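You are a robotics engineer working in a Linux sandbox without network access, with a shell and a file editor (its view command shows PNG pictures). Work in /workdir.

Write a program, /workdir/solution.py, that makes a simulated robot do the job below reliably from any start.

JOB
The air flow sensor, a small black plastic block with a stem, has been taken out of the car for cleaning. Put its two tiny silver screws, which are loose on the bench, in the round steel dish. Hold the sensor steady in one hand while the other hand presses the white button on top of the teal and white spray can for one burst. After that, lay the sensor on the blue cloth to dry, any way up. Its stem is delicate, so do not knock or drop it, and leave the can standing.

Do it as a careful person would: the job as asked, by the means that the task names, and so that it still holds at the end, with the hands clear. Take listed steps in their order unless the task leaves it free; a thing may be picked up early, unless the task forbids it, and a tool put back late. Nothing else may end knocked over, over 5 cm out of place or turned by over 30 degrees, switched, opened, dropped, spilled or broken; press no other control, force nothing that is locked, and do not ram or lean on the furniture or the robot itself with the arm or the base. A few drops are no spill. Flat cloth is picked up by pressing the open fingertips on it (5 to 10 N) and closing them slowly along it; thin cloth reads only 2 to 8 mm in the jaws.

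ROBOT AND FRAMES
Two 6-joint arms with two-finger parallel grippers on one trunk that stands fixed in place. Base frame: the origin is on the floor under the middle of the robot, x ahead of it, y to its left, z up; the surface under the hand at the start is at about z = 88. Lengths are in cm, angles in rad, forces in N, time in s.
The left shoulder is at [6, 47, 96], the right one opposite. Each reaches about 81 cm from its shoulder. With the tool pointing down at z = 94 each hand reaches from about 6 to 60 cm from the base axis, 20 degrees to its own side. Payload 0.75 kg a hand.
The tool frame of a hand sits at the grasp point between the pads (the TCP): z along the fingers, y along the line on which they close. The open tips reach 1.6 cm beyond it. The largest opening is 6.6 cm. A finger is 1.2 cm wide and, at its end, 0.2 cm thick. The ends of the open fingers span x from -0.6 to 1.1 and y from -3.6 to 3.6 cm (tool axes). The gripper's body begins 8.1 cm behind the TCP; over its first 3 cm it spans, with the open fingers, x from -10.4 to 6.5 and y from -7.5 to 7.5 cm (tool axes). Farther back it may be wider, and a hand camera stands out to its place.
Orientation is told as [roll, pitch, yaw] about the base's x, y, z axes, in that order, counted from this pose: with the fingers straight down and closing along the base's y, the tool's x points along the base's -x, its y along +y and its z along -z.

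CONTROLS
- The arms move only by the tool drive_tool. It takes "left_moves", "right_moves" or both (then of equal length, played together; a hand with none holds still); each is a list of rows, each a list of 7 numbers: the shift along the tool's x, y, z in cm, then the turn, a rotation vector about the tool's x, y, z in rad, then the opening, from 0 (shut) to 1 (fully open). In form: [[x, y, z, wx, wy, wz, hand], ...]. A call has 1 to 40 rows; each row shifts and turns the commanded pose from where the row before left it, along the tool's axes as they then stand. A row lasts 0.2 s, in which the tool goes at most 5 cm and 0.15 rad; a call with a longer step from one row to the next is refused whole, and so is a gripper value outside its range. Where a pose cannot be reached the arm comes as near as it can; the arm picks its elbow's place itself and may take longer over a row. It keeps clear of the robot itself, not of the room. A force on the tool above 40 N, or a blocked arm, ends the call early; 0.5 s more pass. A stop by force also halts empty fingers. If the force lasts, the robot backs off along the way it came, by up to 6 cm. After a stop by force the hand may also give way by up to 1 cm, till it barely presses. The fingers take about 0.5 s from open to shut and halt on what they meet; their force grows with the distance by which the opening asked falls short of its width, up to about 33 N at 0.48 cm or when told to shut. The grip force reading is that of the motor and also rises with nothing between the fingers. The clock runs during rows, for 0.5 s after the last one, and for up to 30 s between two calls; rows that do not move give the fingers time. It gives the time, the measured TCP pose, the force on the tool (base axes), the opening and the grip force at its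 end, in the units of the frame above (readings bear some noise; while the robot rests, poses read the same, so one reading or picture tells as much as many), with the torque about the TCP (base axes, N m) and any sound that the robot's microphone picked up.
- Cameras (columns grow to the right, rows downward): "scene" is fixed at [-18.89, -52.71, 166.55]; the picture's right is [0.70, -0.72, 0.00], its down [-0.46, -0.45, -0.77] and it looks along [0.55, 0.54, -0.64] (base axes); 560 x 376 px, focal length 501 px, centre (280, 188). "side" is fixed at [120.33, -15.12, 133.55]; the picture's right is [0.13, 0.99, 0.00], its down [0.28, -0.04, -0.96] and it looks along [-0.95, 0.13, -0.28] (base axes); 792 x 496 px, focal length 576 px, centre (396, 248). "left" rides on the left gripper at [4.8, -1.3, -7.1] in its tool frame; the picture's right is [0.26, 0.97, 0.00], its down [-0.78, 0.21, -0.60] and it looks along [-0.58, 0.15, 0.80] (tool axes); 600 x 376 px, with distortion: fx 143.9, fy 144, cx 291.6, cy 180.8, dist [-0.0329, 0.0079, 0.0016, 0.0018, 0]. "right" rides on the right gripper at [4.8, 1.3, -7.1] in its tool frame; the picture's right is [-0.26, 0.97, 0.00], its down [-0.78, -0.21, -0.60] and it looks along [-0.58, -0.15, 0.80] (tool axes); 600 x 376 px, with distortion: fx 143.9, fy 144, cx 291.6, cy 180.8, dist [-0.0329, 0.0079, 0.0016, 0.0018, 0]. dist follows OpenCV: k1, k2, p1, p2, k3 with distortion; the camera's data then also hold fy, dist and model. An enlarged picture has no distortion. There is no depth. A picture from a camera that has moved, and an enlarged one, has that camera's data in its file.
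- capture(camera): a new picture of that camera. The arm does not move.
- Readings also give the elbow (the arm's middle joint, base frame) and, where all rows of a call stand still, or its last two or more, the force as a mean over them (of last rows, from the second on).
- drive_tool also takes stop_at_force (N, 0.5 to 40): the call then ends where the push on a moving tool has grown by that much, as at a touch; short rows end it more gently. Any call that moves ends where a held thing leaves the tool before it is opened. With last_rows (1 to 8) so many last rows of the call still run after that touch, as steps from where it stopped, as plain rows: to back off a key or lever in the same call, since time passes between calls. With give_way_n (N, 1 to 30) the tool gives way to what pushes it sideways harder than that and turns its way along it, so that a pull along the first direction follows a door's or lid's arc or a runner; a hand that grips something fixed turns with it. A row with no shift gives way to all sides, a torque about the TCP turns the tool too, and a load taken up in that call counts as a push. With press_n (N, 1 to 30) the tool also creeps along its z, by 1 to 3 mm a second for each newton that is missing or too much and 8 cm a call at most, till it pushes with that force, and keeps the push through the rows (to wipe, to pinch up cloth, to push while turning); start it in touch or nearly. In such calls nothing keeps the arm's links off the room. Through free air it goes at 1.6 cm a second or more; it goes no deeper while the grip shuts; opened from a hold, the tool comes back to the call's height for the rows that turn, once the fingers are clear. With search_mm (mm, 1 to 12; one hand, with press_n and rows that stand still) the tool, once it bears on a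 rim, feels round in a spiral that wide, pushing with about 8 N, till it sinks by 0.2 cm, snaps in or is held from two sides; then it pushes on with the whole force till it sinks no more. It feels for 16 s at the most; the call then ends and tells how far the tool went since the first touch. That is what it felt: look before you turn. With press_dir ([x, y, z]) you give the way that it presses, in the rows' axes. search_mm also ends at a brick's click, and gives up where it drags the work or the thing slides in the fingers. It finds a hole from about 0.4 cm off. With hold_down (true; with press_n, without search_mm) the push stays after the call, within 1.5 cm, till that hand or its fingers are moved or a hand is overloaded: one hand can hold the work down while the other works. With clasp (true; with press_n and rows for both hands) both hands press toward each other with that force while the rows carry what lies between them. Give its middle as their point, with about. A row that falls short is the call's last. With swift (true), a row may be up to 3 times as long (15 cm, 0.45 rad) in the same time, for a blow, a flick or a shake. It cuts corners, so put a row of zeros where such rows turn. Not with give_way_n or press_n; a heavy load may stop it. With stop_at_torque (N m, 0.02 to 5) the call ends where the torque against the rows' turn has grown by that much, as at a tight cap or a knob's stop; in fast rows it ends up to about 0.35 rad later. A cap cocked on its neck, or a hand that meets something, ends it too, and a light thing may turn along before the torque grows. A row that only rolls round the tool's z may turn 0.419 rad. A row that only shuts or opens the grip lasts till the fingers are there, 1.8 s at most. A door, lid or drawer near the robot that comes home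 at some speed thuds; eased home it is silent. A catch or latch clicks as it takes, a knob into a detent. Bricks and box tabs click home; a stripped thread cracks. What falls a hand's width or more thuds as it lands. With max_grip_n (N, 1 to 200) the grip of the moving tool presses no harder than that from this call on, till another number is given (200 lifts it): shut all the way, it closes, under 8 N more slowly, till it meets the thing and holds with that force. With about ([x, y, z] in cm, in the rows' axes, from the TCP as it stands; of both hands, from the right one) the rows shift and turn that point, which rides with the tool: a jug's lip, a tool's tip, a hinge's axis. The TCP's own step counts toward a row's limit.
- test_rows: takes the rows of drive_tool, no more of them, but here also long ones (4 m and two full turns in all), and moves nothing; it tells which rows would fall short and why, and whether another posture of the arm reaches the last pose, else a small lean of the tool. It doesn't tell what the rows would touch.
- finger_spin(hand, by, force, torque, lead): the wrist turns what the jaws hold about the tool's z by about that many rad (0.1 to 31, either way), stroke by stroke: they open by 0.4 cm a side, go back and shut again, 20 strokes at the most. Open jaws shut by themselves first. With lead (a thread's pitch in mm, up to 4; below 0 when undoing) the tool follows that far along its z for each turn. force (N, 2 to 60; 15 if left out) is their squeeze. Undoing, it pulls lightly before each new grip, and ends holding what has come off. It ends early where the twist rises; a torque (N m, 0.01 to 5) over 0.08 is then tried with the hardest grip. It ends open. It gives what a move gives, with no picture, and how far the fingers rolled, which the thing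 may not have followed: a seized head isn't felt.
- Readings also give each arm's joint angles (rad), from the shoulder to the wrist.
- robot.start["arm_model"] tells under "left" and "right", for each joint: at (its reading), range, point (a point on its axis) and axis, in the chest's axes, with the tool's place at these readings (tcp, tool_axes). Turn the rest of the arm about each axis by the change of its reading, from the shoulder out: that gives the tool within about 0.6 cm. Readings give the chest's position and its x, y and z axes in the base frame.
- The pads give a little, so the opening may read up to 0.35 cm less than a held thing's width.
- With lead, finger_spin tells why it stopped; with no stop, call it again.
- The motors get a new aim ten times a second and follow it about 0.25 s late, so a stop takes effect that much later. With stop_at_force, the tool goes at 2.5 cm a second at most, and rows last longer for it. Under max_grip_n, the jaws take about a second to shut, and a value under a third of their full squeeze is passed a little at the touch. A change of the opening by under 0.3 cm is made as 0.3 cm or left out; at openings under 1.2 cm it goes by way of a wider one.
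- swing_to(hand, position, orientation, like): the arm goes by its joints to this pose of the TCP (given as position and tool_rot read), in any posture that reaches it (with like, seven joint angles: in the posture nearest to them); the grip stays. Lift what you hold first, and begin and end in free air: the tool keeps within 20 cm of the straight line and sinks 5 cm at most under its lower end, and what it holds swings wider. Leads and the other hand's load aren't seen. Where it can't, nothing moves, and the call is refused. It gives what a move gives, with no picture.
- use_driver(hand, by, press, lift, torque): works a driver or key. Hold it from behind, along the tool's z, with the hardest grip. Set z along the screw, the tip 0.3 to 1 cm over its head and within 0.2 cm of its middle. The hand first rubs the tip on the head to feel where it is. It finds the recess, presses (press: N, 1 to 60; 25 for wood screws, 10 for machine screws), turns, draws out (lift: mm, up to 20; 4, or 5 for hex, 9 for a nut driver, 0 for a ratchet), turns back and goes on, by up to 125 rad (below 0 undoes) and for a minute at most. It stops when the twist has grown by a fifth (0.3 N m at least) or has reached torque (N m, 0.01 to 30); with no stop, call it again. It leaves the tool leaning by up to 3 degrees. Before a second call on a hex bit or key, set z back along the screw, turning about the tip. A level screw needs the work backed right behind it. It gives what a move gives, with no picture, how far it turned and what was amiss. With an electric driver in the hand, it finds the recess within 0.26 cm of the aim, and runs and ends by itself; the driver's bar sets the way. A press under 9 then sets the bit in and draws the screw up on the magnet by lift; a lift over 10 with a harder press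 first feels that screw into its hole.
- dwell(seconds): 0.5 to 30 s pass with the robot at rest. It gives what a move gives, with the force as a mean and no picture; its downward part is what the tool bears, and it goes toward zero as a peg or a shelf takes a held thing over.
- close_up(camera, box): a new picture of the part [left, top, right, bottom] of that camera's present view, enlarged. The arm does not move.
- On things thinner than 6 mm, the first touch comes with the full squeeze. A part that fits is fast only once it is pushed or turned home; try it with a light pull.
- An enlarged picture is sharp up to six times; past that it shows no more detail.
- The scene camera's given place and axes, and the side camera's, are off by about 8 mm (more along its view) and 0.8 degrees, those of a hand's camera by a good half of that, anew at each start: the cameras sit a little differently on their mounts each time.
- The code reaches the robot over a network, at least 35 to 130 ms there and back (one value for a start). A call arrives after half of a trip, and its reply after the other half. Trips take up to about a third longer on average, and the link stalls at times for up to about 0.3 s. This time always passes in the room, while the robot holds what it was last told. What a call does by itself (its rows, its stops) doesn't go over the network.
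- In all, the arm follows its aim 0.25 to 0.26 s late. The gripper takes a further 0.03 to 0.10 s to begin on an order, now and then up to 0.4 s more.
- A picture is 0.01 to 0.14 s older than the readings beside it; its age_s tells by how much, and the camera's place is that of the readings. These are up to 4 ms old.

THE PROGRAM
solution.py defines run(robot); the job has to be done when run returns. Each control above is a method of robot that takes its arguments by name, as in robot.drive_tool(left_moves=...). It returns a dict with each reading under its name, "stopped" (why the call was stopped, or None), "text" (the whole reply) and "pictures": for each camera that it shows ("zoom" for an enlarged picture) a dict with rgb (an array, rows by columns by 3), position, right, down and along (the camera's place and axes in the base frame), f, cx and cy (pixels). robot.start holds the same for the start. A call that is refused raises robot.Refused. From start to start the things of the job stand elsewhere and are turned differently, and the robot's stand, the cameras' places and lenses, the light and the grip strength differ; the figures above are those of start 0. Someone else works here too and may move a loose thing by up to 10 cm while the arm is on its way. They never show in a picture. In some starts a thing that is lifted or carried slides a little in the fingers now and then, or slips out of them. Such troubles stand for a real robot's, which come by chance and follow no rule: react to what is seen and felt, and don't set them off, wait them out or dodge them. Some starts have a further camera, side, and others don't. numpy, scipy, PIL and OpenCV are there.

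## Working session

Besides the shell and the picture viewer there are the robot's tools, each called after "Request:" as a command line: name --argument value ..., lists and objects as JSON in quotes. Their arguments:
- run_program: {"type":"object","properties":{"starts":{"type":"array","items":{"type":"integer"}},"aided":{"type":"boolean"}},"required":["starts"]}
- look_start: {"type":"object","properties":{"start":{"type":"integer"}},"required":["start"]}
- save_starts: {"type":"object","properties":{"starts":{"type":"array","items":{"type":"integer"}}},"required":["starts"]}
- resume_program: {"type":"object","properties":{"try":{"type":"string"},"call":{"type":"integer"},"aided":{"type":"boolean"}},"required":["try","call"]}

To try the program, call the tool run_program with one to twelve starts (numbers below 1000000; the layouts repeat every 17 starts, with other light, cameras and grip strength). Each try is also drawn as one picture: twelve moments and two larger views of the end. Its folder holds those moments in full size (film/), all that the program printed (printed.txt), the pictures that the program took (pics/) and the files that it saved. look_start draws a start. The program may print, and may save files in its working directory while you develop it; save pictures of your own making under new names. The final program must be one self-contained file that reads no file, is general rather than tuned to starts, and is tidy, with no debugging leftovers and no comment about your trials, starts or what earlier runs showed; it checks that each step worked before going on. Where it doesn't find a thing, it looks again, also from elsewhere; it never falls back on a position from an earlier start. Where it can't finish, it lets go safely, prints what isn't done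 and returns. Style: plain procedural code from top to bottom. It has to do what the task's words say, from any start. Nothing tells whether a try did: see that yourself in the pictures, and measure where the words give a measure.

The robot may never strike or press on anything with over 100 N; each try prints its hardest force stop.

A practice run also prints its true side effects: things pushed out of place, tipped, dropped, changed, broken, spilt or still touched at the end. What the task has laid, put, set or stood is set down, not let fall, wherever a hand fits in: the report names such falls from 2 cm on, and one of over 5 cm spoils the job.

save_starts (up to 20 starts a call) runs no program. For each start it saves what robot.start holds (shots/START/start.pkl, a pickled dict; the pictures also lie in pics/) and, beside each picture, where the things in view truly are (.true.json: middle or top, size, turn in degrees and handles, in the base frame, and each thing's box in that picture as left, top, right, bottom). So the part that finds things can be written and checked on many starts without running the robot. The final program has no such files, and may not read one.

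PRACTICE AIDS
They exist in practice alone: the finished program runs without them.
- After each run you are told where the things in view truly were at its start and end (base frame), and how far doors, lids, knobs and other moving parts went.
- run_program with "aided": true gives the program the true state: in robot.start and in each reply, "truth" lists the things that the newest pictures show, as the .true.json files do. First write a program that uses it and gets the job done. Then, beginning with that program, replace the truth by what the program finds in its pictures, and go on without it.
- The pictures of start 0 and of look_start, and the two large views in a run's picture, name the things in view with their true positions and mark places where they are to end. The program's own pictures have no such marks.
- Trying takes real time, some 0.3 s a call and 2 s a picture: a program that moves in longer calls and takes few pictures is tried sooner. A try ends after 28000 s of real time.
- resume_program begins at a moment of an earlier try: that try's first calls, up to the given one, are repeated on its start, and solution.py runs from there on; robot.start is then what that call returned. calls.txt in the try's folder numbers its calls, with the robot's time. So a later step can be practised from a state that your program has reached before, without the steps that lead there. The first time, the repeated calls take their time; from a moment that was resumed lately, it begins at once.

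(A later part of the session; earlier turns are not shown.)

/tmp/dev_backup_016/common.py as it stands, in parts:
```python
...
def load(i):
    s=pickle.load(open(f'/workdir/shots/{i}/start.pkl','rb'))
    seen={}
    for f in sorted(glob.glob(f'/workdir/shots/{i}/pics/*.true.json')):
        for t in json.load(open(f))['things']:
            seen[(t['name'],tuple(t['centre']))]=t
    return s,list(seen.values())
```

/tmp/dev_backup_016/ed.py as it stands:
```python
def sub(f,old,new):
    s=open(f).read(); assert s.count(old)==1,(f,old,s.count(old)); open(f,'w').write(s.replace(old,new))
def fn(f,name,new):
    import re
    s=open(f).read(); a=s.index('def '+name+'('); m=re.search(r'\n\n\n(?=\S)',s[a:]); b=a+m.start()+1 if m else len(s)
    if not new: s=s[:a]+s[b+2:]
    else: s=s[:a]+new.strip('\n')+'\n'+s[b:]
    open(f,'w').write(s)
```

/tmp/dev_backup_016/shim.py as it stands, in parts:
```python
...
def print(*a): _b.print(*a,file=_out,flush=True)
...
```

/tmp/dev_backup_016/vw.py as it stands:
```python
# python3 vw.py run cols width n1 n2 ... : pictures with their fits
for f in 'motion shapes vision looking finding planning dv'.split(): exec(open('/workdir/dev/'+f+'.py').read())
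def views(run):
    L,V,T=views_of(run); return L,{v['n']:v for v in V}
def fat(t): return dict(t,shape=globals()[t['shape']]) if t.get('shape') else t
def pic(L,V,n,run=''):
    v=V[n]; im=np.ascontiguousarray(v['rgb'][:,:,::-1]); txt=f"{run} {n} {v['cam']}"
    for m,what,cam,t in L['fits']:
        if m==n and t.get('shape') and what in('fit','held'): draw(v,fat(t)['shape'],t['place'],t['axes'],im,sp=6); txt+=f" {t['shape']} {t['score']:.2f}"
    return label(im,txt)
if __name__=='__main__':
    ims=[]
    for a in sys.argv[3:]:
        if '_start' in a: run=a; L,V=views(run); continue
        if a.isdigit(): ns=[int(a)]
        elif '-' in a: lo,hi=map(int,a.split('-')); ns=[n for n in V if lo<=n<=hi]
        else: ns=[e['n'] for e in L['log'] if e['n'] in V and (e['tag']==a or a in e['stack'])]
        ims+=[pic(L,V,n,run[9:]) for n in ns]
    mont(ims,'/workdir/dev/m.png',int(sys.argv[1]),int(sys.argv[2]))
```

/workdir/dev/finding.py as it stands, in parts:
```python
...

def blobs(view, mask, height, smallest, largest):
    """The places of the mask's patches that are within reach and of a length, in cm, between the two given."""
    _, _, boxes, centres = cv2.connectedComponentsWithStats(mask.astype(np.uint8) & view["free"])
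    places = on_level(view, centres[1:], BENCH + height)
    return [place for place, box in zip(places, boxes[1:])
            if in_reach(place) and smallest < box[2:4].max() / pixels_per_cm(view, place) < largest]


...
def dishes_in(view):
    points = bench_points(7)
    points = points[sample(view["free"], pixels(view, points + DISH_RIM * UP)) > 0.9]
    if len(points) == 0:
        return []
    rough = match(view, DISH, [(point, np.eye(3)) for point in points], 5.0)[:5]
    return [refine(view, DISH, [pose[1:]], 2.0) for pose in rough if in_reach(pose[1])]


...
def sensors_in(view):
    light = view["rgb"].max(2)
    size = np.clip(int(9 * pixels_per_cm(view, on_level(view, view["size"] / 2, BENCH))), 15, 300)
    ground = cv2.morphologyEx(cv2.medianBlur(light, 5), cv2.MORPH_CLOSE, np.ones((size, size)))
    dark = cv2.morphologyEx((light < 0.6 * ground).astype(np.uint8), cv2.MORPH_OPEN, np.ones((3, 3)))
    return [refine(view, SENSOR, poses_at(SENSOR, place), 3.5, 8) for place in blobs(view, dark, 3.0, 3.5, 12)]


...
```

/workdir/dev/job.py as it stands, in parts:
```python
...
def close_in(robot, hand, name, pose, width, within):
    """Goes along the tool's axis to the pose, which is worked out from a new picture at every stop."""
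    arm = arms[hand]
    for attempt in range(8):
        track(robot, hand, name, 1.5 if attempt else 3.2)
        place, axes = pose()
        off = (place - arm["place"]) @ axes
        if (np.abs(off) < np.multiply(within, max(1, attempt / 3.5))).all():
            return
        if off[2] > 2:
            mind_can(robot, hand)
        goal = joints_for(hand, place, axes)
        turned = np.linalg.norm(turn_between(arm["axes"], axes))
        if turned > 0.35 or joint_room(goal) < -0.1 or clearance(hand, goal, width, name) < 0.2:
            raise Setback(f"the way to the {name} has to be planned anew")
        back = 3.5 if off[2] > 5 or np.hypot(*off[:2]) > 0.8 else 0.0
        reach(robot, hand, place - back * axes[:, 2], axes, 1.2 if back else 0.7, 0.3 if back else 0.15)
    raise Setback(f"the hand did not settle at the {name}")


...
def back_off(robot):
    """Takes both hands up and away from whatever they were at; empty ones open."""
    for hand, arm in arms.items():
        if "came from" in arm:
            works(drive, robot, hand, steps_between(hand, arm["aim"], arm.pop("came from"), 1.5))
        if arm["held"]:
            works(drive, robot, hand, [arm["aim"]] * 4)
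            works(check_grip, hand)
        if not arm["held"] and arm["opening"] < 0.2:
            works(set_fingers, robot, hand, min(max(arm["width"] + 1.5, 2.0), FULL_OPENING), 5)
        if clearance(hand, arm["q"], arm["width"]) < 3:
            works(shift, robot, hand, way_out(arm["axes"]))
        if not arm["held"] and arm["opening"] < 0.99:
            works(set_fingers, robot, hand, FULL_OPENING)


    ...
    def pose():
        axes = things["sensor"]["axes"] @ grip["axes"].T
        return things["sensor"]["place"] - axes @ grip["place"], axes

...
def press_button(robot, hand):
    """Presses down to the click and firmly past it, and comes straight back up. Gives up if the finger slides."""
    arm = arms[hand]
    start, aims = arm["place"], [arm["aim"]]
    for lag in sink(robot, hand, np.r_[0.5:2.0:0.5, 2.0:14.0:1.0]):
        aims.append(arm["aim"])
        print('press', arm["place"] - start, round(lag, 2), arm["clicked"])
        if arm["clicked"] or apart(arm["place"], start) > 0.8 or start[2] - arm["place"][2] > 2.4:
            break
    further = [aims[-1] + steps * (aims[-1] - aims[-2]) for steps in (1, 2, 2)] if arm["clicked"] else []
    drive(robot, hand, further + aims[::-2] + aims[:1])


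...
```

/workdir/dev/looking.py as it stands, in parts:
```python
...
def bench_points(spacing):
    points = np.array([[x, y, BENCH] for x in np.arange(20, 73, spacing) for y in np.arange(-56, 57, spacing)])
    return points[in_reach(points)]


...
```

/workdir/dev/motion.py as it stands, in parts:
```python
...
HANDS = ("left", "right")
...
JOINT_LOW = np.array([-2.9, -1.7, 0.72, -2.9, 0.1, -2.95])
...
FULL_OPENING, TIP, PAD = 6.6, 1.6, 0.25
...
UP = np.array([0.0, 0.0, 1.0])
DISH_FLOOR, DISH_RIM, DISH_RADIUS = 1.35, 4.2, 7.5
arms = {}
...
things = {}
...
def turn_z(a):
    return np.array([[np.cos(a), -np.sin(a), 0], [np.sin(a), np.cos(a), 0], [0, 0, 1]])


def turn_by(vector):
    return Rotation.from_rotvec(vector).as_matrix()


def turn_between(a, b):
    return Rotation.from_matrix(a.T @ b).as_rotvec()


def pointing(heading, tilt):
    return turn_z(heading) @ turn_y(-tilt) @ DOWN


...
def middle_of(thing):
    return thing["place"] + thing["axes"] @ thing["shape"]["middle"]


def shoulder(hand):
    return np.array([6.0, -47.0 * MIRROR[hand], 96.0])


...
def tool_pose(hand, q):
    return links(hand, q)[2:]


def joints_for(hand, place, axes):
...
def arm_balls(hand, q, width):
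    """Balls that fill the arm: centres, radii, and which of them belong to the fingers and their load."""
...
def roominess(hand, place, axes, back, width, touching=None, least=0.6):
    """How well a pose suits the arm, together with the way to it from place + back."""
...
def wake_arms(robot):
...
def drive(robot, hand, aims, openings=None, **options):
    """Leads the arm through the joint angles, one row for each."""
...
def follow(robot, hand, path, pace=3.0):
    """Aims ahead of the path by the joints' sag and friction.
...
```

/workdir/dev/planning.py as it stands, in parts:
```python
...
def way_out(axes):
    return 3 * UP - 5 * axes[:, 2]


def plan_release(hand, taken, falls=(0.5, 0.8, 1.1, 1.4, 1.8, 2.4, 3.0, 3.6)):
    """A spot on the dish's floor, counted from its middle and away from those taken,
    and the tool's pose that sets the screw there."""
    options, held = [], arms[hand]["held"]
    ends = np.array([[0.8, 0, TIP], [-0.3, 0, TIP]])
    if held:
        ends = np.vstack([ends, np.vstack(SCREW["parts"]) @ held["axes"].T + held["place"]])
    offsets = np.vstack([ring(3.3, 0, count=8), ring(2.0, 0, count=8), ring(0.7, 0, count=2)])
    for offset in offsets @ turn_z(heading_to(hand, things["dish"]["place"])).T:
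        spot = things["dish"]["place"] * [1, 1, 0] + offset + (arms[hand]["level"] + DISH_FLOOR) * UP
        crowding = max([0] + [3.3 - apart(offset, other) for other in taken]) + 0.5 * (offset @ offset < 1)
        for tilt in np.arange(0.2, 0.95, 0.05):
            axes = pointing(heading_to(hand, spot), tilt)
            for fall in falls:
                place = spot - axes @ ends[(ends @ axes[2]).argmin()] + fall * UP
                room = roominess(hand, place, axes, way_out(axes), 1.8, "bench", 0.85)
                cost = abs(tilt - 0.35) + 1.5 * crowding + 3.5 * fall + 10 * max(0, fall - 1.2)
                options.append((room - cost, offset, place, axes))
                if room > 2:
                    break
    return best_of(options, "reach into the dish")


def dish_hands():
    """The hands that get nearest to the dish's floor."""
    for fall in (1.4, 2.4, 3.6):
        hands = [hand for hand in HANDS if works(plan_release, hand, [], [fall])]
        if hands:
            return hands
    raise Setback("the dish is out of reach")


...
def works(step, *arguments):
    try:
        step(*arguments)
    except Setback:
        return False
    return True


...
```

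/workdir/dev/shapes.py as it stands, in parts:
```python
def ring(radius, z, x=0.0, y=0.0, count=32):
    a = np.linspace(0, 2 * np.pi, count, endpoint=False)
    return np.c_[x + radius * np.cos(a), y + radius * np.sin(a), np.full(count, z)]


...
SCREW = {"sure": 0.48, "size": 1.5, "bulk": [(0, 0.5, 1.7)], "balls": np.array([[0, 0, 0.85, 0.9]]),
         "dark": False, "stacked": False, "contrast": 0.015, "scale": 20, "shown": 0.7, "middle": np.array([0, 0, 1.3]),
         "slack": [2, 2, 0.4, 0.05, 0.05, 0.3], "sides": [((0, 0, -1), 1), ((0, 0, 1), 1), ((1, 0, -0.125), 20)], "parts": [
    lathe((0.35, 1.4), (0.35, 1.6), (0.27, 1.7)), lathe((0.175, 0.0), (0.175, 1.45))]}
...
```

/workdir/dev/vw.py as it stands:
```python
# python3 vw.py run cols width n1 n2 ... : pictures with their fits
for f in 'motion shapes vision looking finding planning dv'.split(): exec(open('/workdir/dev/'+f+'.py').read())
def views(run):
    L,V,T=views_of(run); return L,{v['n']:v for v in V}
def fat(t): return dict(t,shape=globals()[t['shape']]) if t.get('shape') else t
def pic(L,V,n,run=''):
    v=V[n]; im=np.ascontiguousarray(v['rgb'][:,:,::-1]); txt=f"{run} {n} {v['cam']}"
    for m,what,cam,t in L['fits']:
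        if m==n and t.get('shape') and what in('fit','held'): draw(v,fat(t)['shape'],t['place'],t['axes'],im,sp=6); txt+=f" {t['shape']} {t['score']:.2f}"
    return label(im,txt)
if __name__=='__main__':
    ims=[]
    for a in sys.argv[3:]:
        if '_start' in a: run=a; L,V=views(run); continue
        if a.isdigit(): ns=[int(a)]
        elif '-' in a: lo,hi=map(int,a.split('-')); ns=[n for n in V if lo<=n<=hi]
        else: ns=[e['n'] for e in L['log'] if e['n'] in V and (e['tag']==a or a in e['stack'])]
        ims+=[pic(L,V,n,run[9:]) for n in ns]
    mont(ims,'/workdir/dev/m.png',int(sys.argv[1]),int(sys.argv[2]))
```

Request:
run_program --starts '[64,73,112,66]' --aided true

```text
start 64: the program ran to its end; ended at 157 s after 90 calls; force stops 0; side effects: cross-head screw was let fall 3 cm into its place; picture: runs/026_start64/film.png
truly, at the start (base frame, cm): cross-head screw middle [46.1, 8.5, 88.9], turned 82.0 degrees; steel parts dish middle [62.0, 5.4, 90.1], turned 57.0 degrees; cross-head screw middle [49.7, 13.2, 88.9], turned 76.0 degrees; air flow sensor middle [48.1, -40.6, 91.0], turned 108.0 degrees; spray button middle [42.0, -18.0, 107.3], slid to -0.0 (shut 0.0, open 0.3); shop cloth middle [58.0, -21.0, 88.1], its own corners [[47.1, -12.2, 88.1], [49.3, -31.9, 88.1], [69.0, -29.9, 88.3], [66.9, -10.0, 88.1]], 100% lying open; sensor cleaner can middle [42.0, -18.0, 97.1], turned -90.0 degrees
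truly, at the end (base frame, cm): cross-head screw middle [67.7, 7.4, 89.7], turned 55.0 degrees; steel parts dish middle [70.9, 4.8, 90.1], turned 56.0 degrees; cross-head screw middle [49.7, 13.2, 88.9], turned 76.0 degrees; air flow sensor middle [48.1, -40.6, 91.0], turned 108.0 degrees; spray button middle [42.0, -18.0, 107.3], slid to -0.0 (shut 0.0, open 0.3); shop cloth middle [58.0, -21.0, 88.1], its own corners [[47.1, -12.2, 88.1], [49.3, -31.9, 88.1], [69.0, -29.9, 88.3], [66.9, -10.0, 88.1]], 100% lying open; sensor cleaner can middle [42.0, -18.0, 97.1], turned -90.0 degrees
truly, parts that move: spray button slides from 0 (shut) to 3 (open) mm: -0 at the start, -0 to -0 on the way, -0 at the end; data key slides from 0 (shut) to 2 (open) mm: -0 at the start, -0 to -0 on the way, -0 at the end; erase key slides from 0 (shut) to 2 (open) mm: -0 at the start, -0 to -0 on the way, -0 at the end; read key slides from 0 (shut) to 2 (open) mm: -0 at the start, -0 to -0 on the way, -0 at the end

start 73: the program ran to its end; ended at 371 s after 206 calls; force stops 0; side effects: none; picture: runs/026_start73/film.png
truly, at the start (base frame, cm): cross-head screw middle [31.1, -3.5, 88.9], turned -3.0 degrees; steel parts dish middle [61.3, -0.6, 90.1], turned 19.0 degrees; cross-head screw middle [39.9, -11.4, 88.9], turned 166.0 degrees; air flow sensor middle [43.3, -35.3, 91.0], turned 127.0 degrees; spray button middle [42.0, -18.0, 107.3], slid to -0.0 (shut 0.0, open 0.3); shop cloth middle [58.0, -21.0, 88.1], its own corners [[47.1, -12.2, 88.1], [49.3, -31.9, 88.1], [69.0, -29.9, 88.3], [66.9, -10.0, 88.1]], 100% lying open; sensor cleaner can middle [42.0, -18.0, 97.1], turned -90.0 degrees
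truly, at the end (base frame, cm): cross-head screw middle [62.5, 0.4, 89.7], turned -155.0 degrees; steel parts dish middle [61.3, -0.6, 90.1], turned 19.0 degrees; cross-head screw middle [60.1, 0.3, 89.7], turned 165.0 degrees; air flow sensor middle [56.4, -18.0, 89.6], turned -161.0 degrees; spray button middle [42.0, -18.0, 107.3], slid to -0.0 (shut 0.0, open 0.3); shop cloth middle [58.0, -21.0, 88.1], its own corners [[47.1, -12.2, 88.1], [49.3, -31.9, 88.1], [69.0, -29.8, 88.3], [66.9, -10.0, 88.1]], 100% lying open; sensor cleaner can middle [42.0, -18.0, 97.1], turned -90.0 degrees
truly, parts that move: spray button slides from 0 (shut) to 3 (open) mm: -0 at the start, -0 to 2 on the way, -0 at the end; data key slides from 0 (shut) to 2 (open) mm: -0 at the start, -0 to -0 on the way, -0 at the end; erase key slides from 0 (shut) to 2 (open) mm: -0 at the start, -0 to -0 on the way, -0 at the end; read key slides from 0 (shut) to 2 (open) mm: -0 at the start, -0 to -0 on the way, -0 at the end

start 112: the program ran to its end; ended at 370 s after 201 calls; force stops 0; side effects: none; picture: runs/026_start112/film.png
truly, at the start (base frame, cm): steel parts dish middle [56.7, 41.3, 90.1], turned -119.0 degrees; air flow sensor middle [28.9, -8.5, 91.0], turned -42.0 degrees; spray button middle [37.0, 17.0, 107.3], slid to -0.0 (shut 0.0, open 0.3); shop cloth middle [53.0, 14.0, 88.1], its own corners [[42.1, 22.8, 88.1], [44.3, 3.1, 88.1], [64.0, 5.1, 88.3], [61.9, 25.0, 88.1]], 100% lying open; sensor cleaner can middle [37.0, 17.0, 97.1], turned -90.0 degrees; cross-head screwdriver middle [48.6, -26.8, 89.3], turned -82.0 degrees; torch middle [56.4, -28.0, 90.2], turned -78.0 degrees
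truly, at the end (base frame, cm): steel parts dish middle [56.7, 41.3, 90.1], turned -119.0 degrees; air flow sensor middle [53.0, 12.0, 89.6], turned 35.0 degrees; spray button middle [37.0, 17.0, 107.3], slid to -0.0 (shut 0.0, open 0.3); shop cloth middle [52.7, 14.1, 88.1], its own corners [[41.8, 22.9, 88.1], [44.0, 3.1, 88.1], [63.7, 5.3, 88.3], [61.6, 25.1, 88.1]], 100% lying open; sensor cleaner can middle [37.0, 17.0, 97.1], turned -90.0 degrees; cross-head screwdriver middle [48.6, -26.8, 89.3], turned -82.0 degrees; torch middle [56.4, -28.0, 90.2], turned -78.0 degrees
truly, parts that move: spray button slides from 0 (shut) to 3 (open) mm: -0 at the start, -0 to 2.2 on the way, -0 at the end; erase key slides from 0 (shut) to 2 (open) mm: -0 at the start, -0 to -0 on the way, -0 at the end; data key slides from 0 (shut) to 2 (open) mm: -0 at the start, -0 to -0 on the way, -0 at the end; read key slides from 0 (shut) to 2 (open) mm: -0 at the start, -0 to -0 on the way, -0 at the end

start 66: the program ran to its end; ended at 386 s after 200 calls; force stops 0; side effects: none; picture: runs/026_start66/film.png
truly, at the start (base frame, cm): steel parts dish middle [54.8, 19.3, 90.1], turned -167.0 degrees; cross-head screw middle [40.4, 3.6, 88.9], turned -55.0 degrees; air flow sensor middle [49.2, -43.2, 91.0], turned -44.0 degrees; spray button middle [37.0, -8.0, 107.3], slid to -0.0 (shut 0.0, open 0.3); shop cloth middle [53.0, -11.0, 88.1], its own corners [[42.1, -2.2, 88.1], [44.3, -21.9, 88.1], [64.0, -19.9, 88.3], [61.9, 0.0, 88.1]], 100% lying open; data key middle [58.1, 35.0, 90.7], slid to -0.0 (shut 0.0, open 0.2); cross-head screwdriver middle [59.5, -51.8, 89.3], turned -82.0 degrees; read key middle [61.1, 36.7, 90.7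], slid to -0.0 (shut 0.0, open 0.2); erase key middle [61.1, 33.3, 90.7], slid to -0.0 (shut 0.0, open 0.2); fault code reader middle [62.3, 35.0, 89.1], turned -90.0 degrees; sensor cleaner can middle [37.0, -8.0, 97.1], turned -90.0 degrees
truly, at the end (base frame, cm): cross-head screw middle [56.5, 19.3, 89.7], turned -159.0 degrees; steel parts dish middle [54.8, 19.3, 90.1], turned -167.0 degrees; cross-head screw middle [54.2, 20.5, 89.7], turned -83.0 degrees; air flow sensor middle [50.8, -12.2, 89.6], turned 40.0 degrees; spray button middle [37.0, -8.0, 107.3], slid to -0.0 (shut 0.0, open 0.3); shop cloth middle [53.0, -11.0, 88.1], its own corners [[42.1, -2.1, 88.1], [44.2, -21.9, 88.1], [63.9, -19.8, 88.3], [61.9, 0.0, 88.1]], 100% lying open; data key middle [58.1, 35.0, 90.7], slid to -0.0 (shut 0.0, open 0.2); cross-head screwdriver middle [59.5, -51.8, 89.3], turned -82.0 degrees; read key middle [61.1, 36.7, 90.7], slid to -0.0 (shut 0.0, open 0.2); erase key middle [61.1, 33.3, 90.7], slid to -0.0 (shut 0.0, open 0.2); fault code reader middle [62.3, 35.0, 89.1], turned -90.0 degrees; sensor cleaner can middle [37.0, -8.0, 97.1], turned -90.0 degrees
truly, parts that move: spray button slides from 0 (shut) to 3 (open) mm: -0 at the start, -0 to 1.9 on the way, -0 at the end; data key slides from 0 (shut) to 2 (open) mm: -0 at the start, -0 to -0 on the way, -0 at the end; read key slides from 0 (shut) to 2 (open) mm: -0 at the start, -0 to -0 on the way, -0 at the end; erase key slides from 0 (shut) to 2 (open) mm: -0 at the start, -0 to -0 on the way, -0 at the end
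```

```bash
cd /workdir/dev && cat ../runs/026_start64/dbg.txt | cut -c1-190; python3 mv.py 026
```

```text
mount left 0.78 [-0.07 -0.41  0.02]
mount right 0.84 [0.15 0.1  0.35]
[4] fit scene CAN 0.66 at [ 42.15 -16.73  86.71] up [ 0.01 -0.01  1.  ] err [0.15 1.27]
[6] fit side CAN 0.68 at [ 41.67 -17.16  87.92] up [-0.    0.01  1.  ] err [-0.33  0.84]
[6] found can side CAN 0.68 at [ 41.67 -17.16  87.92] up [-0.    0.01  1.  ] err [-0.33  0.84]
[8] fit scene DISH 0.67 at [62.55  6.79 87.16] up [0.03 0.   1.  ] err [0.55 1.39]
[9] fit scene DISH 0.70 at [62.5   6.76 87.09] up [0.02 0.   1.  ] err [0.5  1.36]
[10] fit scene DISH 0.35 at [ 25.52 -19.23  87.97] up [0.02 0.01 1.  ] err [-36.48 -24.63]
[10] found dish scene DISH 0.70 at [62.5   6.76 87.09] up [0.02 0.   1.  ] err [0.5  1.36]
[11] found cloth scene  0.91 at [ 59.04 -17.89  88.  ] up  err [1.04 3.11]
[13] fit scene SENSOR 0.60 at [ 49.72 -36.05  87.85] up [ 0.01 -0.01  1.  ] err [1.35 4.42]
[14] fit scene SENSOR 0.31 at [ 64.25 -55.31  89.01] up [0.85 0.51 0.12] err [ 17.38 -17.47]
[15] fit scene SENSOR 0.29 at [63.16 11.26 88.59] up [-0.93 -0.26  0.27] err [17.81 52.98]
[17] fit side SENSOR 0.73 at [ 47.77 -39.76  87.57] up [0.02 0.03 1.  ] err [-0.49  0.73]
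[18] fit side SENSOR 0.34 at [72.52 23.03 88.73] up [-0.93 -0.28  0.26] err [24.62 66.6 ]
[19] fit side SENSOR 0.31 at [67.38 33.14 88.9 ] up [0.85 0.5  0.14] err [20.   70.82]
[19] found sensor side SENSOR 0.73 at [ 47.77 -39.76  87.57] up [0.02 0.03 1.  ] err [-0.49  0.73]
[21] fit right CAN 0.72 at [ 42.44 -18.52  87.97] up [ 0.01 -0.02  1.  ] err [ 0.44 -0.52]
[24] fit left CAN 0.73 at [ 41.33 -18.57  88.17] up [-0.04 -0.04  1.  ] err [-0.67 -0.57]
[26] fit left DISH 0.72 at [61.82  5.26 88.25] up [-0.02 -0.05  1.  ] err [-0.18 -0.14]
[34] guess  SCREW 0.86 at [51.49 16.13 88.  ] up [-0.  0.  1.] err [1.79 2.93]
[37] fit left SCREW 0.96 at [49.92 12.94 88.04] up [-0.02 -0.02  1.  ] err [ 0.24 -0.24]
[38] fit left SCREW 1.06 at [46.55  7.77 88.08] up [-0.02 -0.01  1.  ] err [ 0.47 -0.72]
[41] fit left SCREW 0.92 at [45.55  8.57 88.07] up [-0.02 -0.02  1.  ] err [-0.53  0.08]
[43] fit left SCREW 0.99 at [45.81  8.7  87.96] up [-0.02 -0.03  1.  ] err [-0.28  0.22]
[45] fit left SCREW 0.89 at [46.02  8.8  87.92] up [-0.03 -0.03  1.  ] err [-0.05  0.33]
[50] fit left SCREW 0.79 at [46.1   8.8  87.91] up [-0.04 -0.03  1.  ] err [0.03 0.33]
[55] fit left DISH 0.68 at [70.95  5.05 87.84] up [-0.02 -0.05  1.  ] err [0.05 0.25]
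[57] fit left DISH 0.69 at [71.08  4.92 88.06] up [-0.02 -0.07  1.  ] err [0.18 0.12]
[63] fit left DISH 0.73 at [71.05  5.   88.09] up [-0.02 -0.07  1.  ] err [0.15 0.2 ]
[66] fit left DISH 0.69 at [71.46  4.21 87.58] up [-0.01 -0.08  1.  ] err [ 0.56 -0.59]
[68] fit left SCREW 0.51 at [69.14  6.78 88.95] up [-0.99  0.    0.12] err [ 0.64 -0.35]
[69] fit left SCREW 0.43 at [67.02  6.15 88.76] up [-0.99  0.    0.13] err [-0.16 -0.58]
[70] fit left SCREW 0.20 at [68.02  8.59 88.96] up [-0.99  0.    0.12] err [-0.48  1.45]
[72] fit scene DISH 0.78 at [71.33  6.09 87.29] up [0.02 0.   1.  ] err [0.43 1.29]
[74] fit scene SCREW 0.55 at [68.95  8.43 88.79] up [-0.99 -0.    0.12] err [0.46 1.32]
[75] fit scene SCREW 0.55 at [68.95  8.44 88.78] up [-0.99  0.    0.12] err [0.45 1.31]
[76] fit scene SCREW 0.41 at [69.23  9.07 88.78] up [-0.99 -0.    0.13] err [0.72 1.91]
in dish 1
Setback: the dish is out of reach.
[78] fit scene CAN 0.67 at [ 42.17 -16.7   86.72] up [ 0.01 -0.01  1.  ] err [0.17 1.3 ]
[80] fit side CAN 0.68 at [ 41.64 -17.15  87.92] up [-0.01  0.01  1.  ] err [-0.36  0.85]
Setback: the dish is out of reach.
[82] fit scene CAN 0.66 at [ 42.12 -16.78  86.7 ] up [ 0.01 -0.01  1.  ] err [0.12 1.22]
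[84] fit side CAN 0.67 at [ 41.67 -17.16  87.92] up [-0.    0.01  1.  ] err [-0.33  0.84]
Setback: only 1 of the screws could be found and taken.
[86] fit scene CAN 0.66 at [ 42.14 -16.76  86.71] up [ 0.01 -0.01  1.  ] err [0.14 1.24]
[88] fit side CAN 0.67 at [ 41.67 -17.16  87.92] up [-0.    0.01  1.  ] err [-0.33  0.84]
[90] fit scene CAN 0.66 at [ 42.16 -16.73  86.71] up [ 0.01 -0.01  1.  ] err [0.16 1.27]
Not done: putting the screws in the dish, spraying the sensor, laying the sensor on the cloth.
END calls 90 time 142.6 cpu 83
026_start112 57 71 t None cross-head screw [57.7 40.9 94.6] [38.2 38.4 88.9] 19.7 tcp -1 find_screw>screw_guesses>tiles>enlarge
026_start64 38 39 t 84.7 steel parts dish [62.   5.4 90.1] [70.9  4.8 90.1] 8.9 tcp 19.4 pick_screw>travel>follow>drive
026_start66 103 104 t 216.0 air flow sensor [ 49.2 -43.2  91. ] [ 41.  -61.5  89.5] 20.1 tcp 11.8 pick_sensor>travel>follow>drive
```

View /workdir/runs/026_start64/film.png

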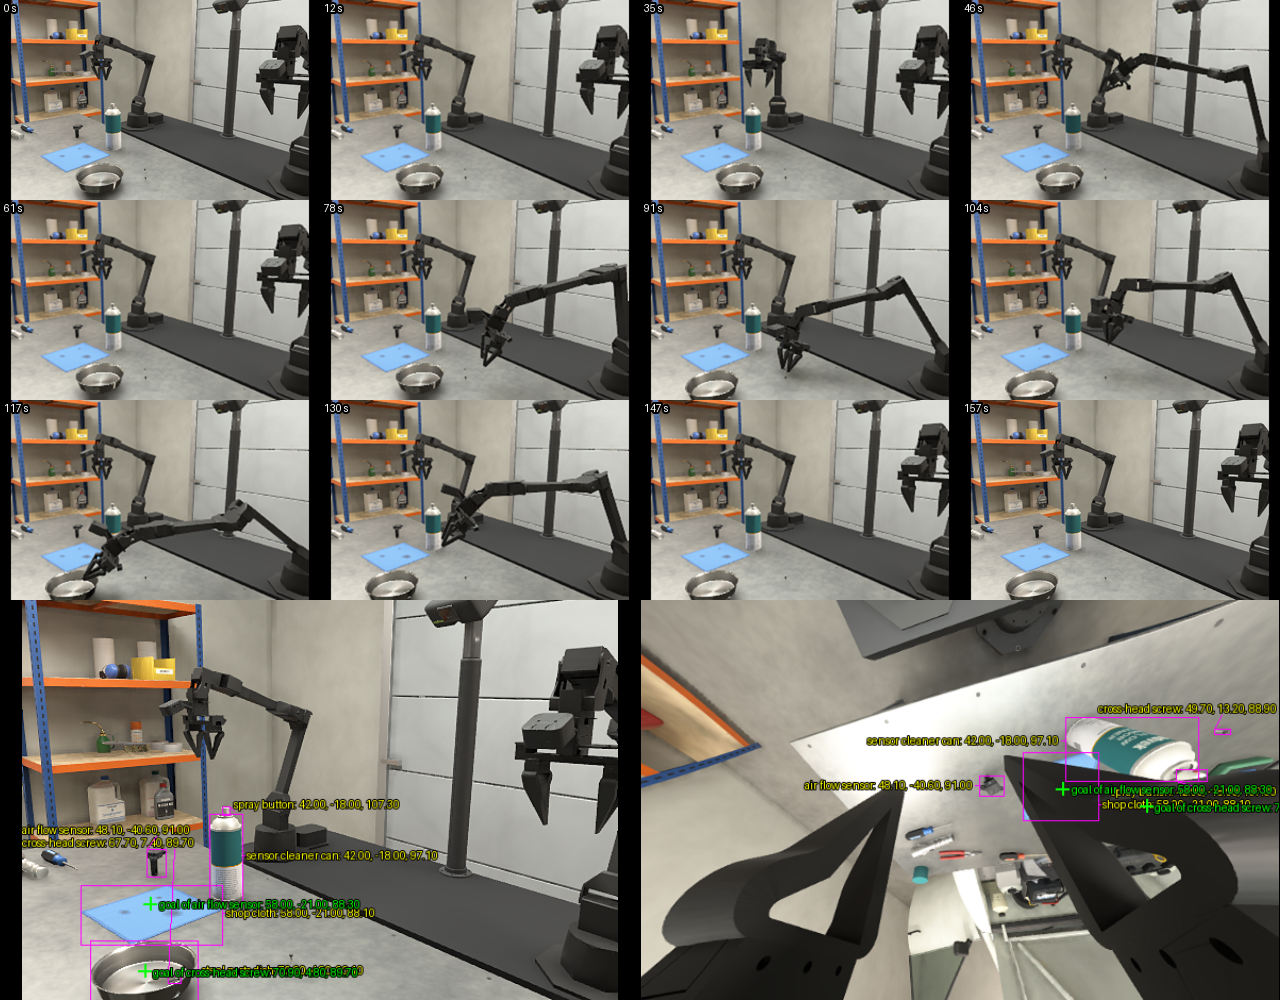

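```bash
cd /workdir/dev && python3 - <<'EOF'
import pickle,glob,numpy as np
np.set_printoptions(precision=1,suppress=True,linewidth=200)
def T(e,n): return next((t for t in e.get('truth',[]) if t['name']==n),{})
for d in sorted(glob.glob('../runs/026_start*')):
    D=pickle.load(open(d+'/log.pkl','rb')); L=D['log']
    P=[e for e in L if 'press_button' in e['stack']]
    if P: print(d[8:],len(P),[T(e,'spray button').get('now') for e in P[-4:]],np.array(P[-2]['left_wrist_force']))
print([ (j['range']) for j in D['start']['arm_model']['left']['joints']] if 'joints' in D['start']['arm_model']['left'] else D['start']['arm_model']['left'])
L=pickle.load(open('../runs/026_start66/log.pkl','rb'))['log']
for e in L[97:112]:
    print(e['n'],e.get('time_s'),'>'.join(e['stack'][-4:]),T(e,'air flow sensor').get('centre'),e.get('right_position'),e.get('right_wrist_force'),[l for l in e['text'].split('\n') if 'heard' in l])
print([ (t['name'],t['centre']) for t in L[104]['truth'] if t['centre'][1]<-40])
lo=9
for d in sorted(glob.glob('../runs/02[0-6]_start*')):
    try: L=pickle.load(open(d+'/log.pkl','rb'))['log']
    except: continue
    lo=min(lo,min(e[h+'_joint angles'][3] for e in L if 'left_joint angles' in e for h in ('left','right')))
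print('least elbow',lo)
EOF
grep -v "^\[.*fit" ../runs/026_start66/dbg.txt | cut -c1-150 | grep -v "^press"
```

```text
026_start112 6 [0.11, 0.17, 0.22, -0.0] [ 1.6 -1.9 -0.9]
026_start66 7 [0.09, 0.15, 0.19, -0.0] [  5.  -11.4  21.7]
026_start73 8 [0.13, 0.17, 0.2, -0.0] [  2.6 -15.9  17.5]
{'at': [-0.00157, -0.33528, 0.0, 1.58441, 0.0007, 1.90066, -0.00349], 'range': [[-3.05433, 3.05433], [-1.81514, 1.22173], [0.0, 0.0], [0.03491, 3.10669], [-3.05433, 3.05433], [-1.8326, 2.19911], [-3.05433, 3.05433]], 'point': [[6.0, 47.0, -4.8], [6.0, 47.0, 0.0], [6.0, 47.0, 0.0], [1.75, 46.99, 30.29], [20.73, 47.02, 36.61], [30.21, 47.04, 39.77], [30.13, 47.03, 29.3]], 'axis': [[0.0, 0.0, -1.0], [-0.0016, 1.0, 0.0], [0.0, 0.0, 0.0], [-0.0016, 1.0, 0.0], [-0.9487, -0.0015, -0.3161], [-0.0013, 1.0, -0.0006], [0.0082, 0.0007, 1.0]], 'slides': [False, False, False, False, False, False, False], 'tcp': [30.06, 47.02, 19.8], 'tool_axes': [[-1.0, 0.0013, 0.0074], [0.0013, 1.0, -0.0007], [-0.0074, -0.0007, -1.0]]}
98 None find_sensor>find>search_view>enlarge [49.2, -43.2, 91.0] None None []
99 None search_view>look_closely>look>enlarge [49.2, -43.2, 91.0] None None []
100 None search_view>look_closely>look>enlarge [49.2, -43.2, 91.0] None None []
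101 None search_view>look_closely>look>enlarge [49.2, -43.2, 91.0] None None []
102 207.2 look_from_above>travel>follow>drive [49.2, -43.2, 91.0] [42.85, -45.65, 103.95] [10.9, 1.2, 4.1] []
103 None track>look_closely>look>enlarge [49.2, -43.2, 91.0] None None []
104 216.0 pick_sensor>travel>follow>drive [41.0, -61.5, 89.5] [46.19, -38.74, 101.54] [-1.5, -0.9, -2.6] []
105 217.2 spray>pick_sensor>set_fingers>drive [41.0, -61.5, 89.5] [46.19, -38.73, 101.56] [-2.0, -1.4, -2.7] []
106 None track>look_closely>look>enlarge [41.0, -61.5, 89.5] None None []
107 None works>recheck_can>search_view>enlarge [41.0, -61.5, 89.5] None None []
108 None search_view>look_closely>look>enlarge [41.0, -61.5, 89.5] None None []
109 None works>recheck_can>search_view>enlarge [41.0, -61.5, 89.5] None None []
110 None search_view>look_closely>look>enlarge [41.0, -61.5, 89.5] None None []
111 226.6 park>travel>follow>drive [41.0, -61.5, 89.5] [30.06, -46.94, 116.06] [-0.8, 0.0, -0.4] []
112 None find_sensor>find>search_view>enlarge [41.0, -61.5, 89.5] None None []
[('air flow sensor', [41.0, -61.5, 89.5]), ('cross-head screwdriver', [59.5, -51.8, 89.3]), ('torch', [67.3, -53.0, 90.2]), ('pliers', [79.1, -45.0, 88.8])]
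least elbow 0.714
mount left 0.79 [-0.23 -0.4  -0.04]
mount right 0.82 [ 0.3   0.56 -0.64]
[4] found can scene CAN 0.75 at [ 36.06 -10.09  87.8 ] up [-0.01 -0.02  1.  ] err [-0.94 -2.09]
[7] found dish scene DISH 0.79 at [54.18 17.85 87.57] up [ 0. -0.  1.] err [-0.62 -1.45]
[8] found cloth scene  0.99 at [ 52.38 -12.56  88.  ] up  err [-0.62 -1.56]
[12] found sensor scene SENSOR 0.80 at [ 48.25 -45.82  87.92] up [ 0.01 -0.03  1.  ] err [-0.74 -2.34]
[26] guess  SCREW 1.03 at [40.   18.48 88.  ] up [ 0. -0.  1.] err [-0.4  14.88]
in dish 1
[61] guess  SCREW 0.91 at [39.97  2.47 88.  ] up [-0.  0.  1.] err [-0.43 -1.13]
in dish 2
[101] found sensor scene SENSOR 0.80 at [ 48.26 -45.8   87.93] up [ 0.02 -0.03  1.  ] err [-0.73 -2.31]
Setback: the sensor is not where it was seen.
[124] found sensor right SENSOR 0.55 at [ 39.67 -62.23  87.22] up [0.29 0.92 0.24] err [0.49 1.52]
[148] held right SENSOR 0.73 at [ 41.49 -63.08  96.88] up [0.25 0.94 0.24] err [-0.05 -0.24]
nozzle [-1.   -0.02  0.  ] 1.826440930588638
[155] held right SENSOR 0.72 at [ 41.57 -63.11  96.94] up [0.24 0.94 0.24] err [-0.08 -0.16]
  [166] t=332.9 ['heard: click'] None persist>spray>works>press_button>sink>drive
off [-13.7   0.5   1.5]
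[174] found cloth scene  0.99 at [ 52.38 -12.56  88.  ] up  err [-0.62 -1.56]
[175] held right SENSOR 0.61 at [ 22.55  -3.73 108.31] up [0.26 0.96 0.11] err [-0.42  0.79]
blue 33 0.9090909090909091
[179] held right SENSOR 0.69 at [50.6  -9.71 96.65] up [0.3  0.94 0.15] err [0.7  0.16]
blue 43 1.0
touch [0.1  0.14 0.92]
blue 50 1.0
The job is done.
END calls 200 time 385.1 cpu 148
```

```bash
cd /workdir/dev && cat > t60.py <<'EOF'
import pickle,numpy as np
np.set_printoptions(precision=2,suppress=True,linewidth=200)
exec(''.join(open(f).read() for f in ('motion.py','shapes.py')))
L=pickle.load(open('../runs/026_start66/log.pkl','rb'))['log']
e=L[103]; rows=np.array(e['call'][1]['right_moves']); a=e['arms']['right']; arms.update(e['arms']); print(len(rows))
p,R=tool_pose('right',a['aim']); out=[]
for r in rows:
    p=p+R@r[:3]; R=R@turn_by(r[3:6]); q=joints_for('right',p,R)
    pts,rad,_=arm_balls('right',q,6.6); d=np.hypot(np.maximum(0,np.hypot(*(pts[:,:2]-[49.2,-43.2]).T)-3),np.maximum(0,pts[:,2]-94.1))-rad
    out.append(d.min())
print(np.array(out))
EOF
python3 t60.py; grep -l "0\.72" *.py bak*/*.py | head; ls *.py | tr '\n' ' '; grep -h -i -o ".\{80\}short.\{200\}" ../runs/00[0-6]*/printed.txt | head -5
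```

```text
23
[8.55 8.21 7.91 7.6  7.33 7.09 6.89 6.71 6.55 6.4  6.27 6.15 6.03 5.93 5.84 5.76 5.71 5.69 5.71 5.78 5.91 5.91 6.3 ]
final_v1.py
motion.py
bak19/motion.py
bak24/motion.py
calls.py common.py dishpics.py dv.py e1.py e2.py e24.py e25.py e3.py e4.py ed.py endpics.py exp1.py exp2.py exp3.py exp4.py exp5.py exp6.py exphead.py final.py final_v1.py finding.py inject.py jan.py job.py kin.py lib0.py looking.py mont.py motion.py mv.py overlay.py planning.py rep.py rest.py sens0.py sensfit.py shapes.py shim.py st.py t1.py t10.py t11.py t12.py t13.py t14.py t15.py t16.py t17.py t18.py t19.py t2.py t20.py t21.py t22.py t23.py t24.py t25.py t26.py t27.py t28.py t29.py t3.py t30.py t31.py t32.py t33.py t34.py t35.py t36.py t37.py t38.py t39.py t4.py t40.py t41.py t42.py t43.py t44.py t45.py t5.py t50.py t51.py t52.py t53.py t54.py t55.py t56.py t57.py t58.py t6.py t60.py t7.py t8.py t9.py truepose.py vision.py vision_old.py vw.py 
```

```bash
cd /workdir/dev && cat motion.py shapes.py > ../solution.py && cat >> ../solution.py <<'EOF'

def run(robot):
    np.set_printoptions(precision=2,suppress=True,linewidth=200)
    wake_arms(robot)
    h='left'; a=arms[h]
    def q_for(el,z=104,t=0.75):
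        axes=pointing(-0.5,t)
        for r in np.arange(55,85,0.02):
            p=shoulder(h)*[1,1,0]+[r*np.cos(-0.5),r*np.sin(-0.5),z]
            q=joints_for(h,p,axes)
            if q[2]<el: return q,r
    follow(robot,h,[q_for(1.0)[0]])
    for el in (0.8,0.72,0.65,0.58,0.5,0.42,0.35):
        q,r=q_for(el)
        p0,r0=tool_pose(h,a['aim']); p1,r1=tool_pose(h,q+a['sag'])
        print('TEST',robot.test_rows(left_moves=[[*map(float,r0.T@(p1-p0)),*map(float,turn_between(r0,r1)),1.0]])['text'][:250])
        try: follow(robot,h,[q],1.0)
        except Setback as s: print(s)
        print(el,round(r,1),'q',a['q'],'err',a['place']-tool_pose(h,q)[0])
EOF
```

```text
(no output)
```

Request:
run_program --starts '[64]' --aided true

```text
start 64: the program ran to its end; ended at 16 s after 15 calls; force stops 0; side effects: none; picture: runs/027_start64/film.png
truly, at the start (base frame, cm): cross-head screw middle [46.1, 8.5, 88.9], turned 82.0 degrees; steel parts dish middle [62.0, 5.4, 90.1], turned 57.0 degrees; cross-head screw middle [49.7, 13.2, 88.9], turned 76.0 degrees; air flow sensor middle [48.1, -40.6, 91.0], turned 108.0 degrees; spray button middle [42.0, -18.0, 107.3], slid to -0.0 (shut 0.0, open 0.3); shop cloth middle [58.0, -21.0, 88.1], its own corners [[47.1, -12.2, 88.1], [49.3, -31.9, 88.1], [69.0, -29.9, 88.3], [66.9, -10.0, 88.1]], 100% lying open; sensor cleaner can middle [42.0, -18.0, 97.1], turned -90.0 degrees
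truly, at the end (base frame, cm): cross-head screw middle [46.1, 8.5, 88.9], turned 82.0 degrees; steel parts dish middle [62.0, 5.4, 90.1], turned 57.0 degrees; cross-head screw middle [49.7, 13.2, 88.9], turned 76.0 degrees; air flow sensor middle [48.1, -40.6, 91.0], turned 108.0 degrees; spray button middle [42.0, -18.0, 107.3], slid to -0.0 (shut 0.0, open 0.3); shop cloth middle [58.0, -21.0, 88.1], its own corners [[47.1, -12.2, 88.1], [49.3, -31.9, 88.1], [69.0, -29.9, 88.3], [66.9, -10.0, 88.1]], 100% lying open; erase key middle [66.1, 23.3, 90.7], slid to -0.0 (shut 0.0, open 0.2); data key middle [63.1, 25.0, 90.7], slid to -0.0 (shut 0.0, open 0.2); fault code reader middle [67.3, 25.0, 89.1], turned -90.0 degrees; read key middle [66.1, 26.7, 90.7], slid to -0.0 (shut 0.0, open 0.2); code reader cord middle [72.1, 37.4, 88.4]; sensor cleaner can middle [42.0, -18.0, 97.1], turned -90.0 degrees; code reader plug middle [89.3, 42.0, 89.1], turned -90.0 degrees
truly, parts that move: spray button slides from 0 (shut) to 3 (open) mm: -0 at the start, -0 to -0 on the way, -0 at the end; erase key slides from 0 (shut) to 2 (open) mm: -0 at the start, -0 to -0 on the way, -0 at the end; data key slides from 0 (shut) to 2 (open) mm: -0 at the start, -0 to -0 on the way, -0 at the end; read key slides from 0 (shut) to 2 (open) mm: -0 at the start, -0 to -0 on the way, -0 at the end
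TEST every row is in reach
0.8 66.9 q [ 0.5   0.68  0.8  -0.    0.92  0.  ] err [ 0.04 -0.15 -0.13]
TEST every row is in reach
0.72 67.6 q [ 0.5   0.71  0.73 -0.    0.95  0.  ] err [-0.07 -0.01  0.08]
TEST every row is in reach
0.65 68.2 q [ 0.5   0.77  0.64  0.01  0.99 -0.01] err [ 0.02 -0.19 -0.12]
TEST every row is in reach
0.58 68.6 q [ 0.5   0.79  0.58 -0.    1.02  0.01] err [0.06 0.15 0.07]
TEST every row is in reach
0.5 69.1 q [ 0.5   0.85  0.49  0.    1.05 -0.  ] err [ 0.18  0.05 -0.3 ]
TEST every row is in reach
0.42 69.4 q [0.5  0.87 0.4  0.   1.11 0.  ] err [-0.09  0.13  0.88]
TEST every row is in reach
0.35 69.6 q [ 0.5   0.93  0.34  0.    1.12 -0.  ] err [ 0.16 -0.02 -0.46]
```

```bash
cd /workdir/dev && cat > t61.py <<'EOF'
import pickle,numpy as np,time
np.set_printoptions(precision=2,suppress=True,linewidth=200)
exec(''.join(open(f).read() for f in ('motion.py','shapes.py','planning.py')))
L=pickle.load(open('../runs/026_start64/log.pkl','rb'))['log']
e=L[55]; arms.update(e['arms']); held=arms['left']['held']; held['shape']=SCREW
things.update({n:({**t,'shape':globals()[t['shape']]} if 'shape' in t else t) for n,t in e['things'].items() if n in('dish','can')})
print(held['place'],held['axes'][:,2],arms['left']['level'])
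ends=np.vstack([[[0.8,0,TIP],[-0.3,0,TIP]],np.vstack(SCREW['parts'])@held['axes'].T+held['place']])
for low in (0.72,0.5):
  JOINT_LOW[2]=low
  for D in (72,74,76,77.5,79,81,83,85):
    hd=-0.58; things['dish']['place']=np.array([6+D*np.cos(hd),47+D*np.sin(hd),88]); best=None
    for fall in np.arange(0.5,6,0.25):
        for off in np.arange(-5,3,0.5):
            spot=things['dish']['place']*[1,1,0]+off*np.array([np.cos(hd),np.sin(hd),0])+(arms['left']['level']+DISH_FLOOR)*UP
            for tilt in np.arange(0.4,1.4,0.05):
                axes=pointing(hd,tilt); place=spot-axes@ends[(ends@axes[2]).argmin()]+fall*UP
                if roominess('left',place,axes,way_out(axes),1.8,'bench',0.85)>-np.inf: best=(fall,off,round(tilt,2))
        if best: break
    print(low,D,best and np.array(best))
EOF
python3 t61.py
```

```text
[ 0.68 -0.15  2.22] [-0.37  0.03 -0.93] 87.83609569924393
0.72 72 [0.5  1.   0.85]
0.72 74 [1.  0.5 0.9]
0.72 76 [1.75 0.   1.  ]
0.72 77.5 [2.25 0.   1.1 ]
0.72 79 [ 2.5 -1.5  1.1]
0.72 81 [ 3.25 -3.    1.15]
0.72 83 [ 3.5 -4.5  1.2]
0.72 85 None
0.5 72 [0.5 1.5 0.8]
0.5 74 [0.5  1.   0.85]
0.5 76 [1.25 0.5  0.95]
0.5 77.5 [1.75 0.   1.  ]
0.5 79 [ 2.25 -1.    1.05]
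0.5 81 [ 2.75 -3.    1.05]
0.5 83 [ 3.25 -4.    1.15]
0.5 85 [ 5.25 -5.    1.25]
```

```bash
cd /workdir/dev && python3 - <<'EOF'
from ed import *
sub('job.py','''    further = [aims[-1] + steps * (aims[-1] - aims[-2]) for steps in (1, 2, 2)] if arm["clicked"] else []
    drive(robot, hand, further + aims[::-2] + aims[:1])
''','''    if arm["clicked"]:
        drive(robot, hand, [aims[-1] + 1.5 * (aims[-1] - aims[-2])])
    drive(robot, hand, aims[::-2] + aims[:1])
''')
sub('motion.py','''    arm = arms[hand]
    openings = [arm["opening"]] * len(aims) if openings is None else openings
''','''    arm = arms[hand]
    arm.pop("came from", None)
    openings = [arm["opening"]] * len(aims) if openings is None else openings
''')
sub('job.py','arm.pop("came from"), 1.5))','arm["came from"], 1.5))')
sub('planning.py','falls=(0.5, 0.8, 1.1, 1.4, 1.8, 2.4, 3.0, 3.6)','falls=(0.5, 0.8, 1.1, 1.4, 1.8, 2.2, 2.6, 3.0, 3.4, 3.8)')
sub('planning.py','''    offsets = np.vstack([ring(3.3, 0, count=8), ring(2.0, 0, count=8), ring(0.7, 0, count=2)])''',
'''    offsets = np.vstack([ring(3.3, 0, count=8), ring(2.0, 0, count=8), ring(0.7, 0, count=2), [-4.0, 0, 0], [-4.7, 0, 0]])''')
sub('planning.py','for tilt in np.arange(0.2, 0.95, 0.05):','for tilt in np.arange(0.2, 1.3, 0.05):')
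sub('planning.py','for fall in (1.4, 2.4, 3.6):','for fall in (1.4, 2.4, 3.6, 4.6):')
fn('looking.py','in_reach','''
def in_reach(points, beyond=0):
    distance = np.min([np.linalg.norm((points - shoulder(hand))[..., :2], axis=-1) for hand in HANDS], 0)
    x, y = points[..., 0], np.abs(points[..., 1])
    return (distance < 78 + beyond) & (x > 17) & (x < 74 + beyond) & (y < 58 + beyond)
''')
sub('finding.py','for pose in rough if in_reach(pose[1])]','for pose in rough if in_reach(pose[1], 7)]')
sub('finding.py','def blobs(view, mask, height, smallest, largest):','def blobs(view, mask, height, smallest, largest, beyond=0):')
sub('finding.py','if in_reach(place) and smallest','if in_reach(place, beyond) and smallest')
sub('finding.py','blobs(view, dark, 3.0, 3.5, 12)]','blobs(view, dark, 3.0, 3.5, 12, 9)]')
EOF
cat > t62.py <<'EOF'
import pickle,numpy as np,time
np.set_printoptions(precision=2,suppress=True,linewidth=200)
exec(''.join(open(f).read() for f in ('motion.py','shapes.py','planning.py')))
L=pickle.load(open('../runs/026_start64/log.pkl','rb'))['log']
e=L[55]; arms.update(e['arms']); held=arms['left']['held']; held['shape']=SCREW
things.update({n:({**t,'shape':globals()[t['shape']]} if 'shape' in t else t) for n,t in e['things'].items() if n in('dish','can')})
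ends=np.vstack([[[0.8,0,TIP],[-0.3,0,TIP]],np.vstack(SCREW['parts'])@held['axes'].T+held['place']])
for D in (55,62,68,72,74,76,77.5,79,81,83,84):
    hd=-0.58; things['dish']['place']=np.array([6+D*np.cos(hd),47+D*np.sin(hd),88]); arms['left']['held']=held; s=[]
    for taken in (0,1):
        t=time.process_time()
        try:
            off,p,ax=plan_release('left',[off] if taken else []); s+=[off@turn_z(hd),'fall %.1f tilt %.2f'%((ends@ax[2]).min()+p[2]-arms['left']['level']-DISH_FLOOR,np.arccos(-ax[2,2]))]
        except Setback as x: s.append(x)
    t=time.process_time()-t; arms['left']['held']=None
    print(D,*s,round(t,1),works(dish_hands) and dish_hands(),works(plan_lookout,'left',middle_of(things['dish']),(12,17,23)),works(plan_lookout,'left',things['dish']['place'],(17,26)))
EOF
python3 t62.py
```

```text
Traceback (most recent call last):
  File "/workdir/dev/t62.py", line 13, in <module>
    off,p,ax=plan_release('left',[off] if taken else []); s+=[off@turn_z(hd),'fall %.1f tilt %.2f'%((ends@ax[2]).min()+p[2]-arms['left']['level']-DISH_FLOOR,np.arccos(-ax[2,2]))]
             ~~~~~~~~~~~~^^^^^^^^^^^^^^^^^^^^^^^^^^^^^^^
  File "<string>", line 411, in plan_release
NameError: name 'apart' is not defined. Did you mean: 'park'?
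```

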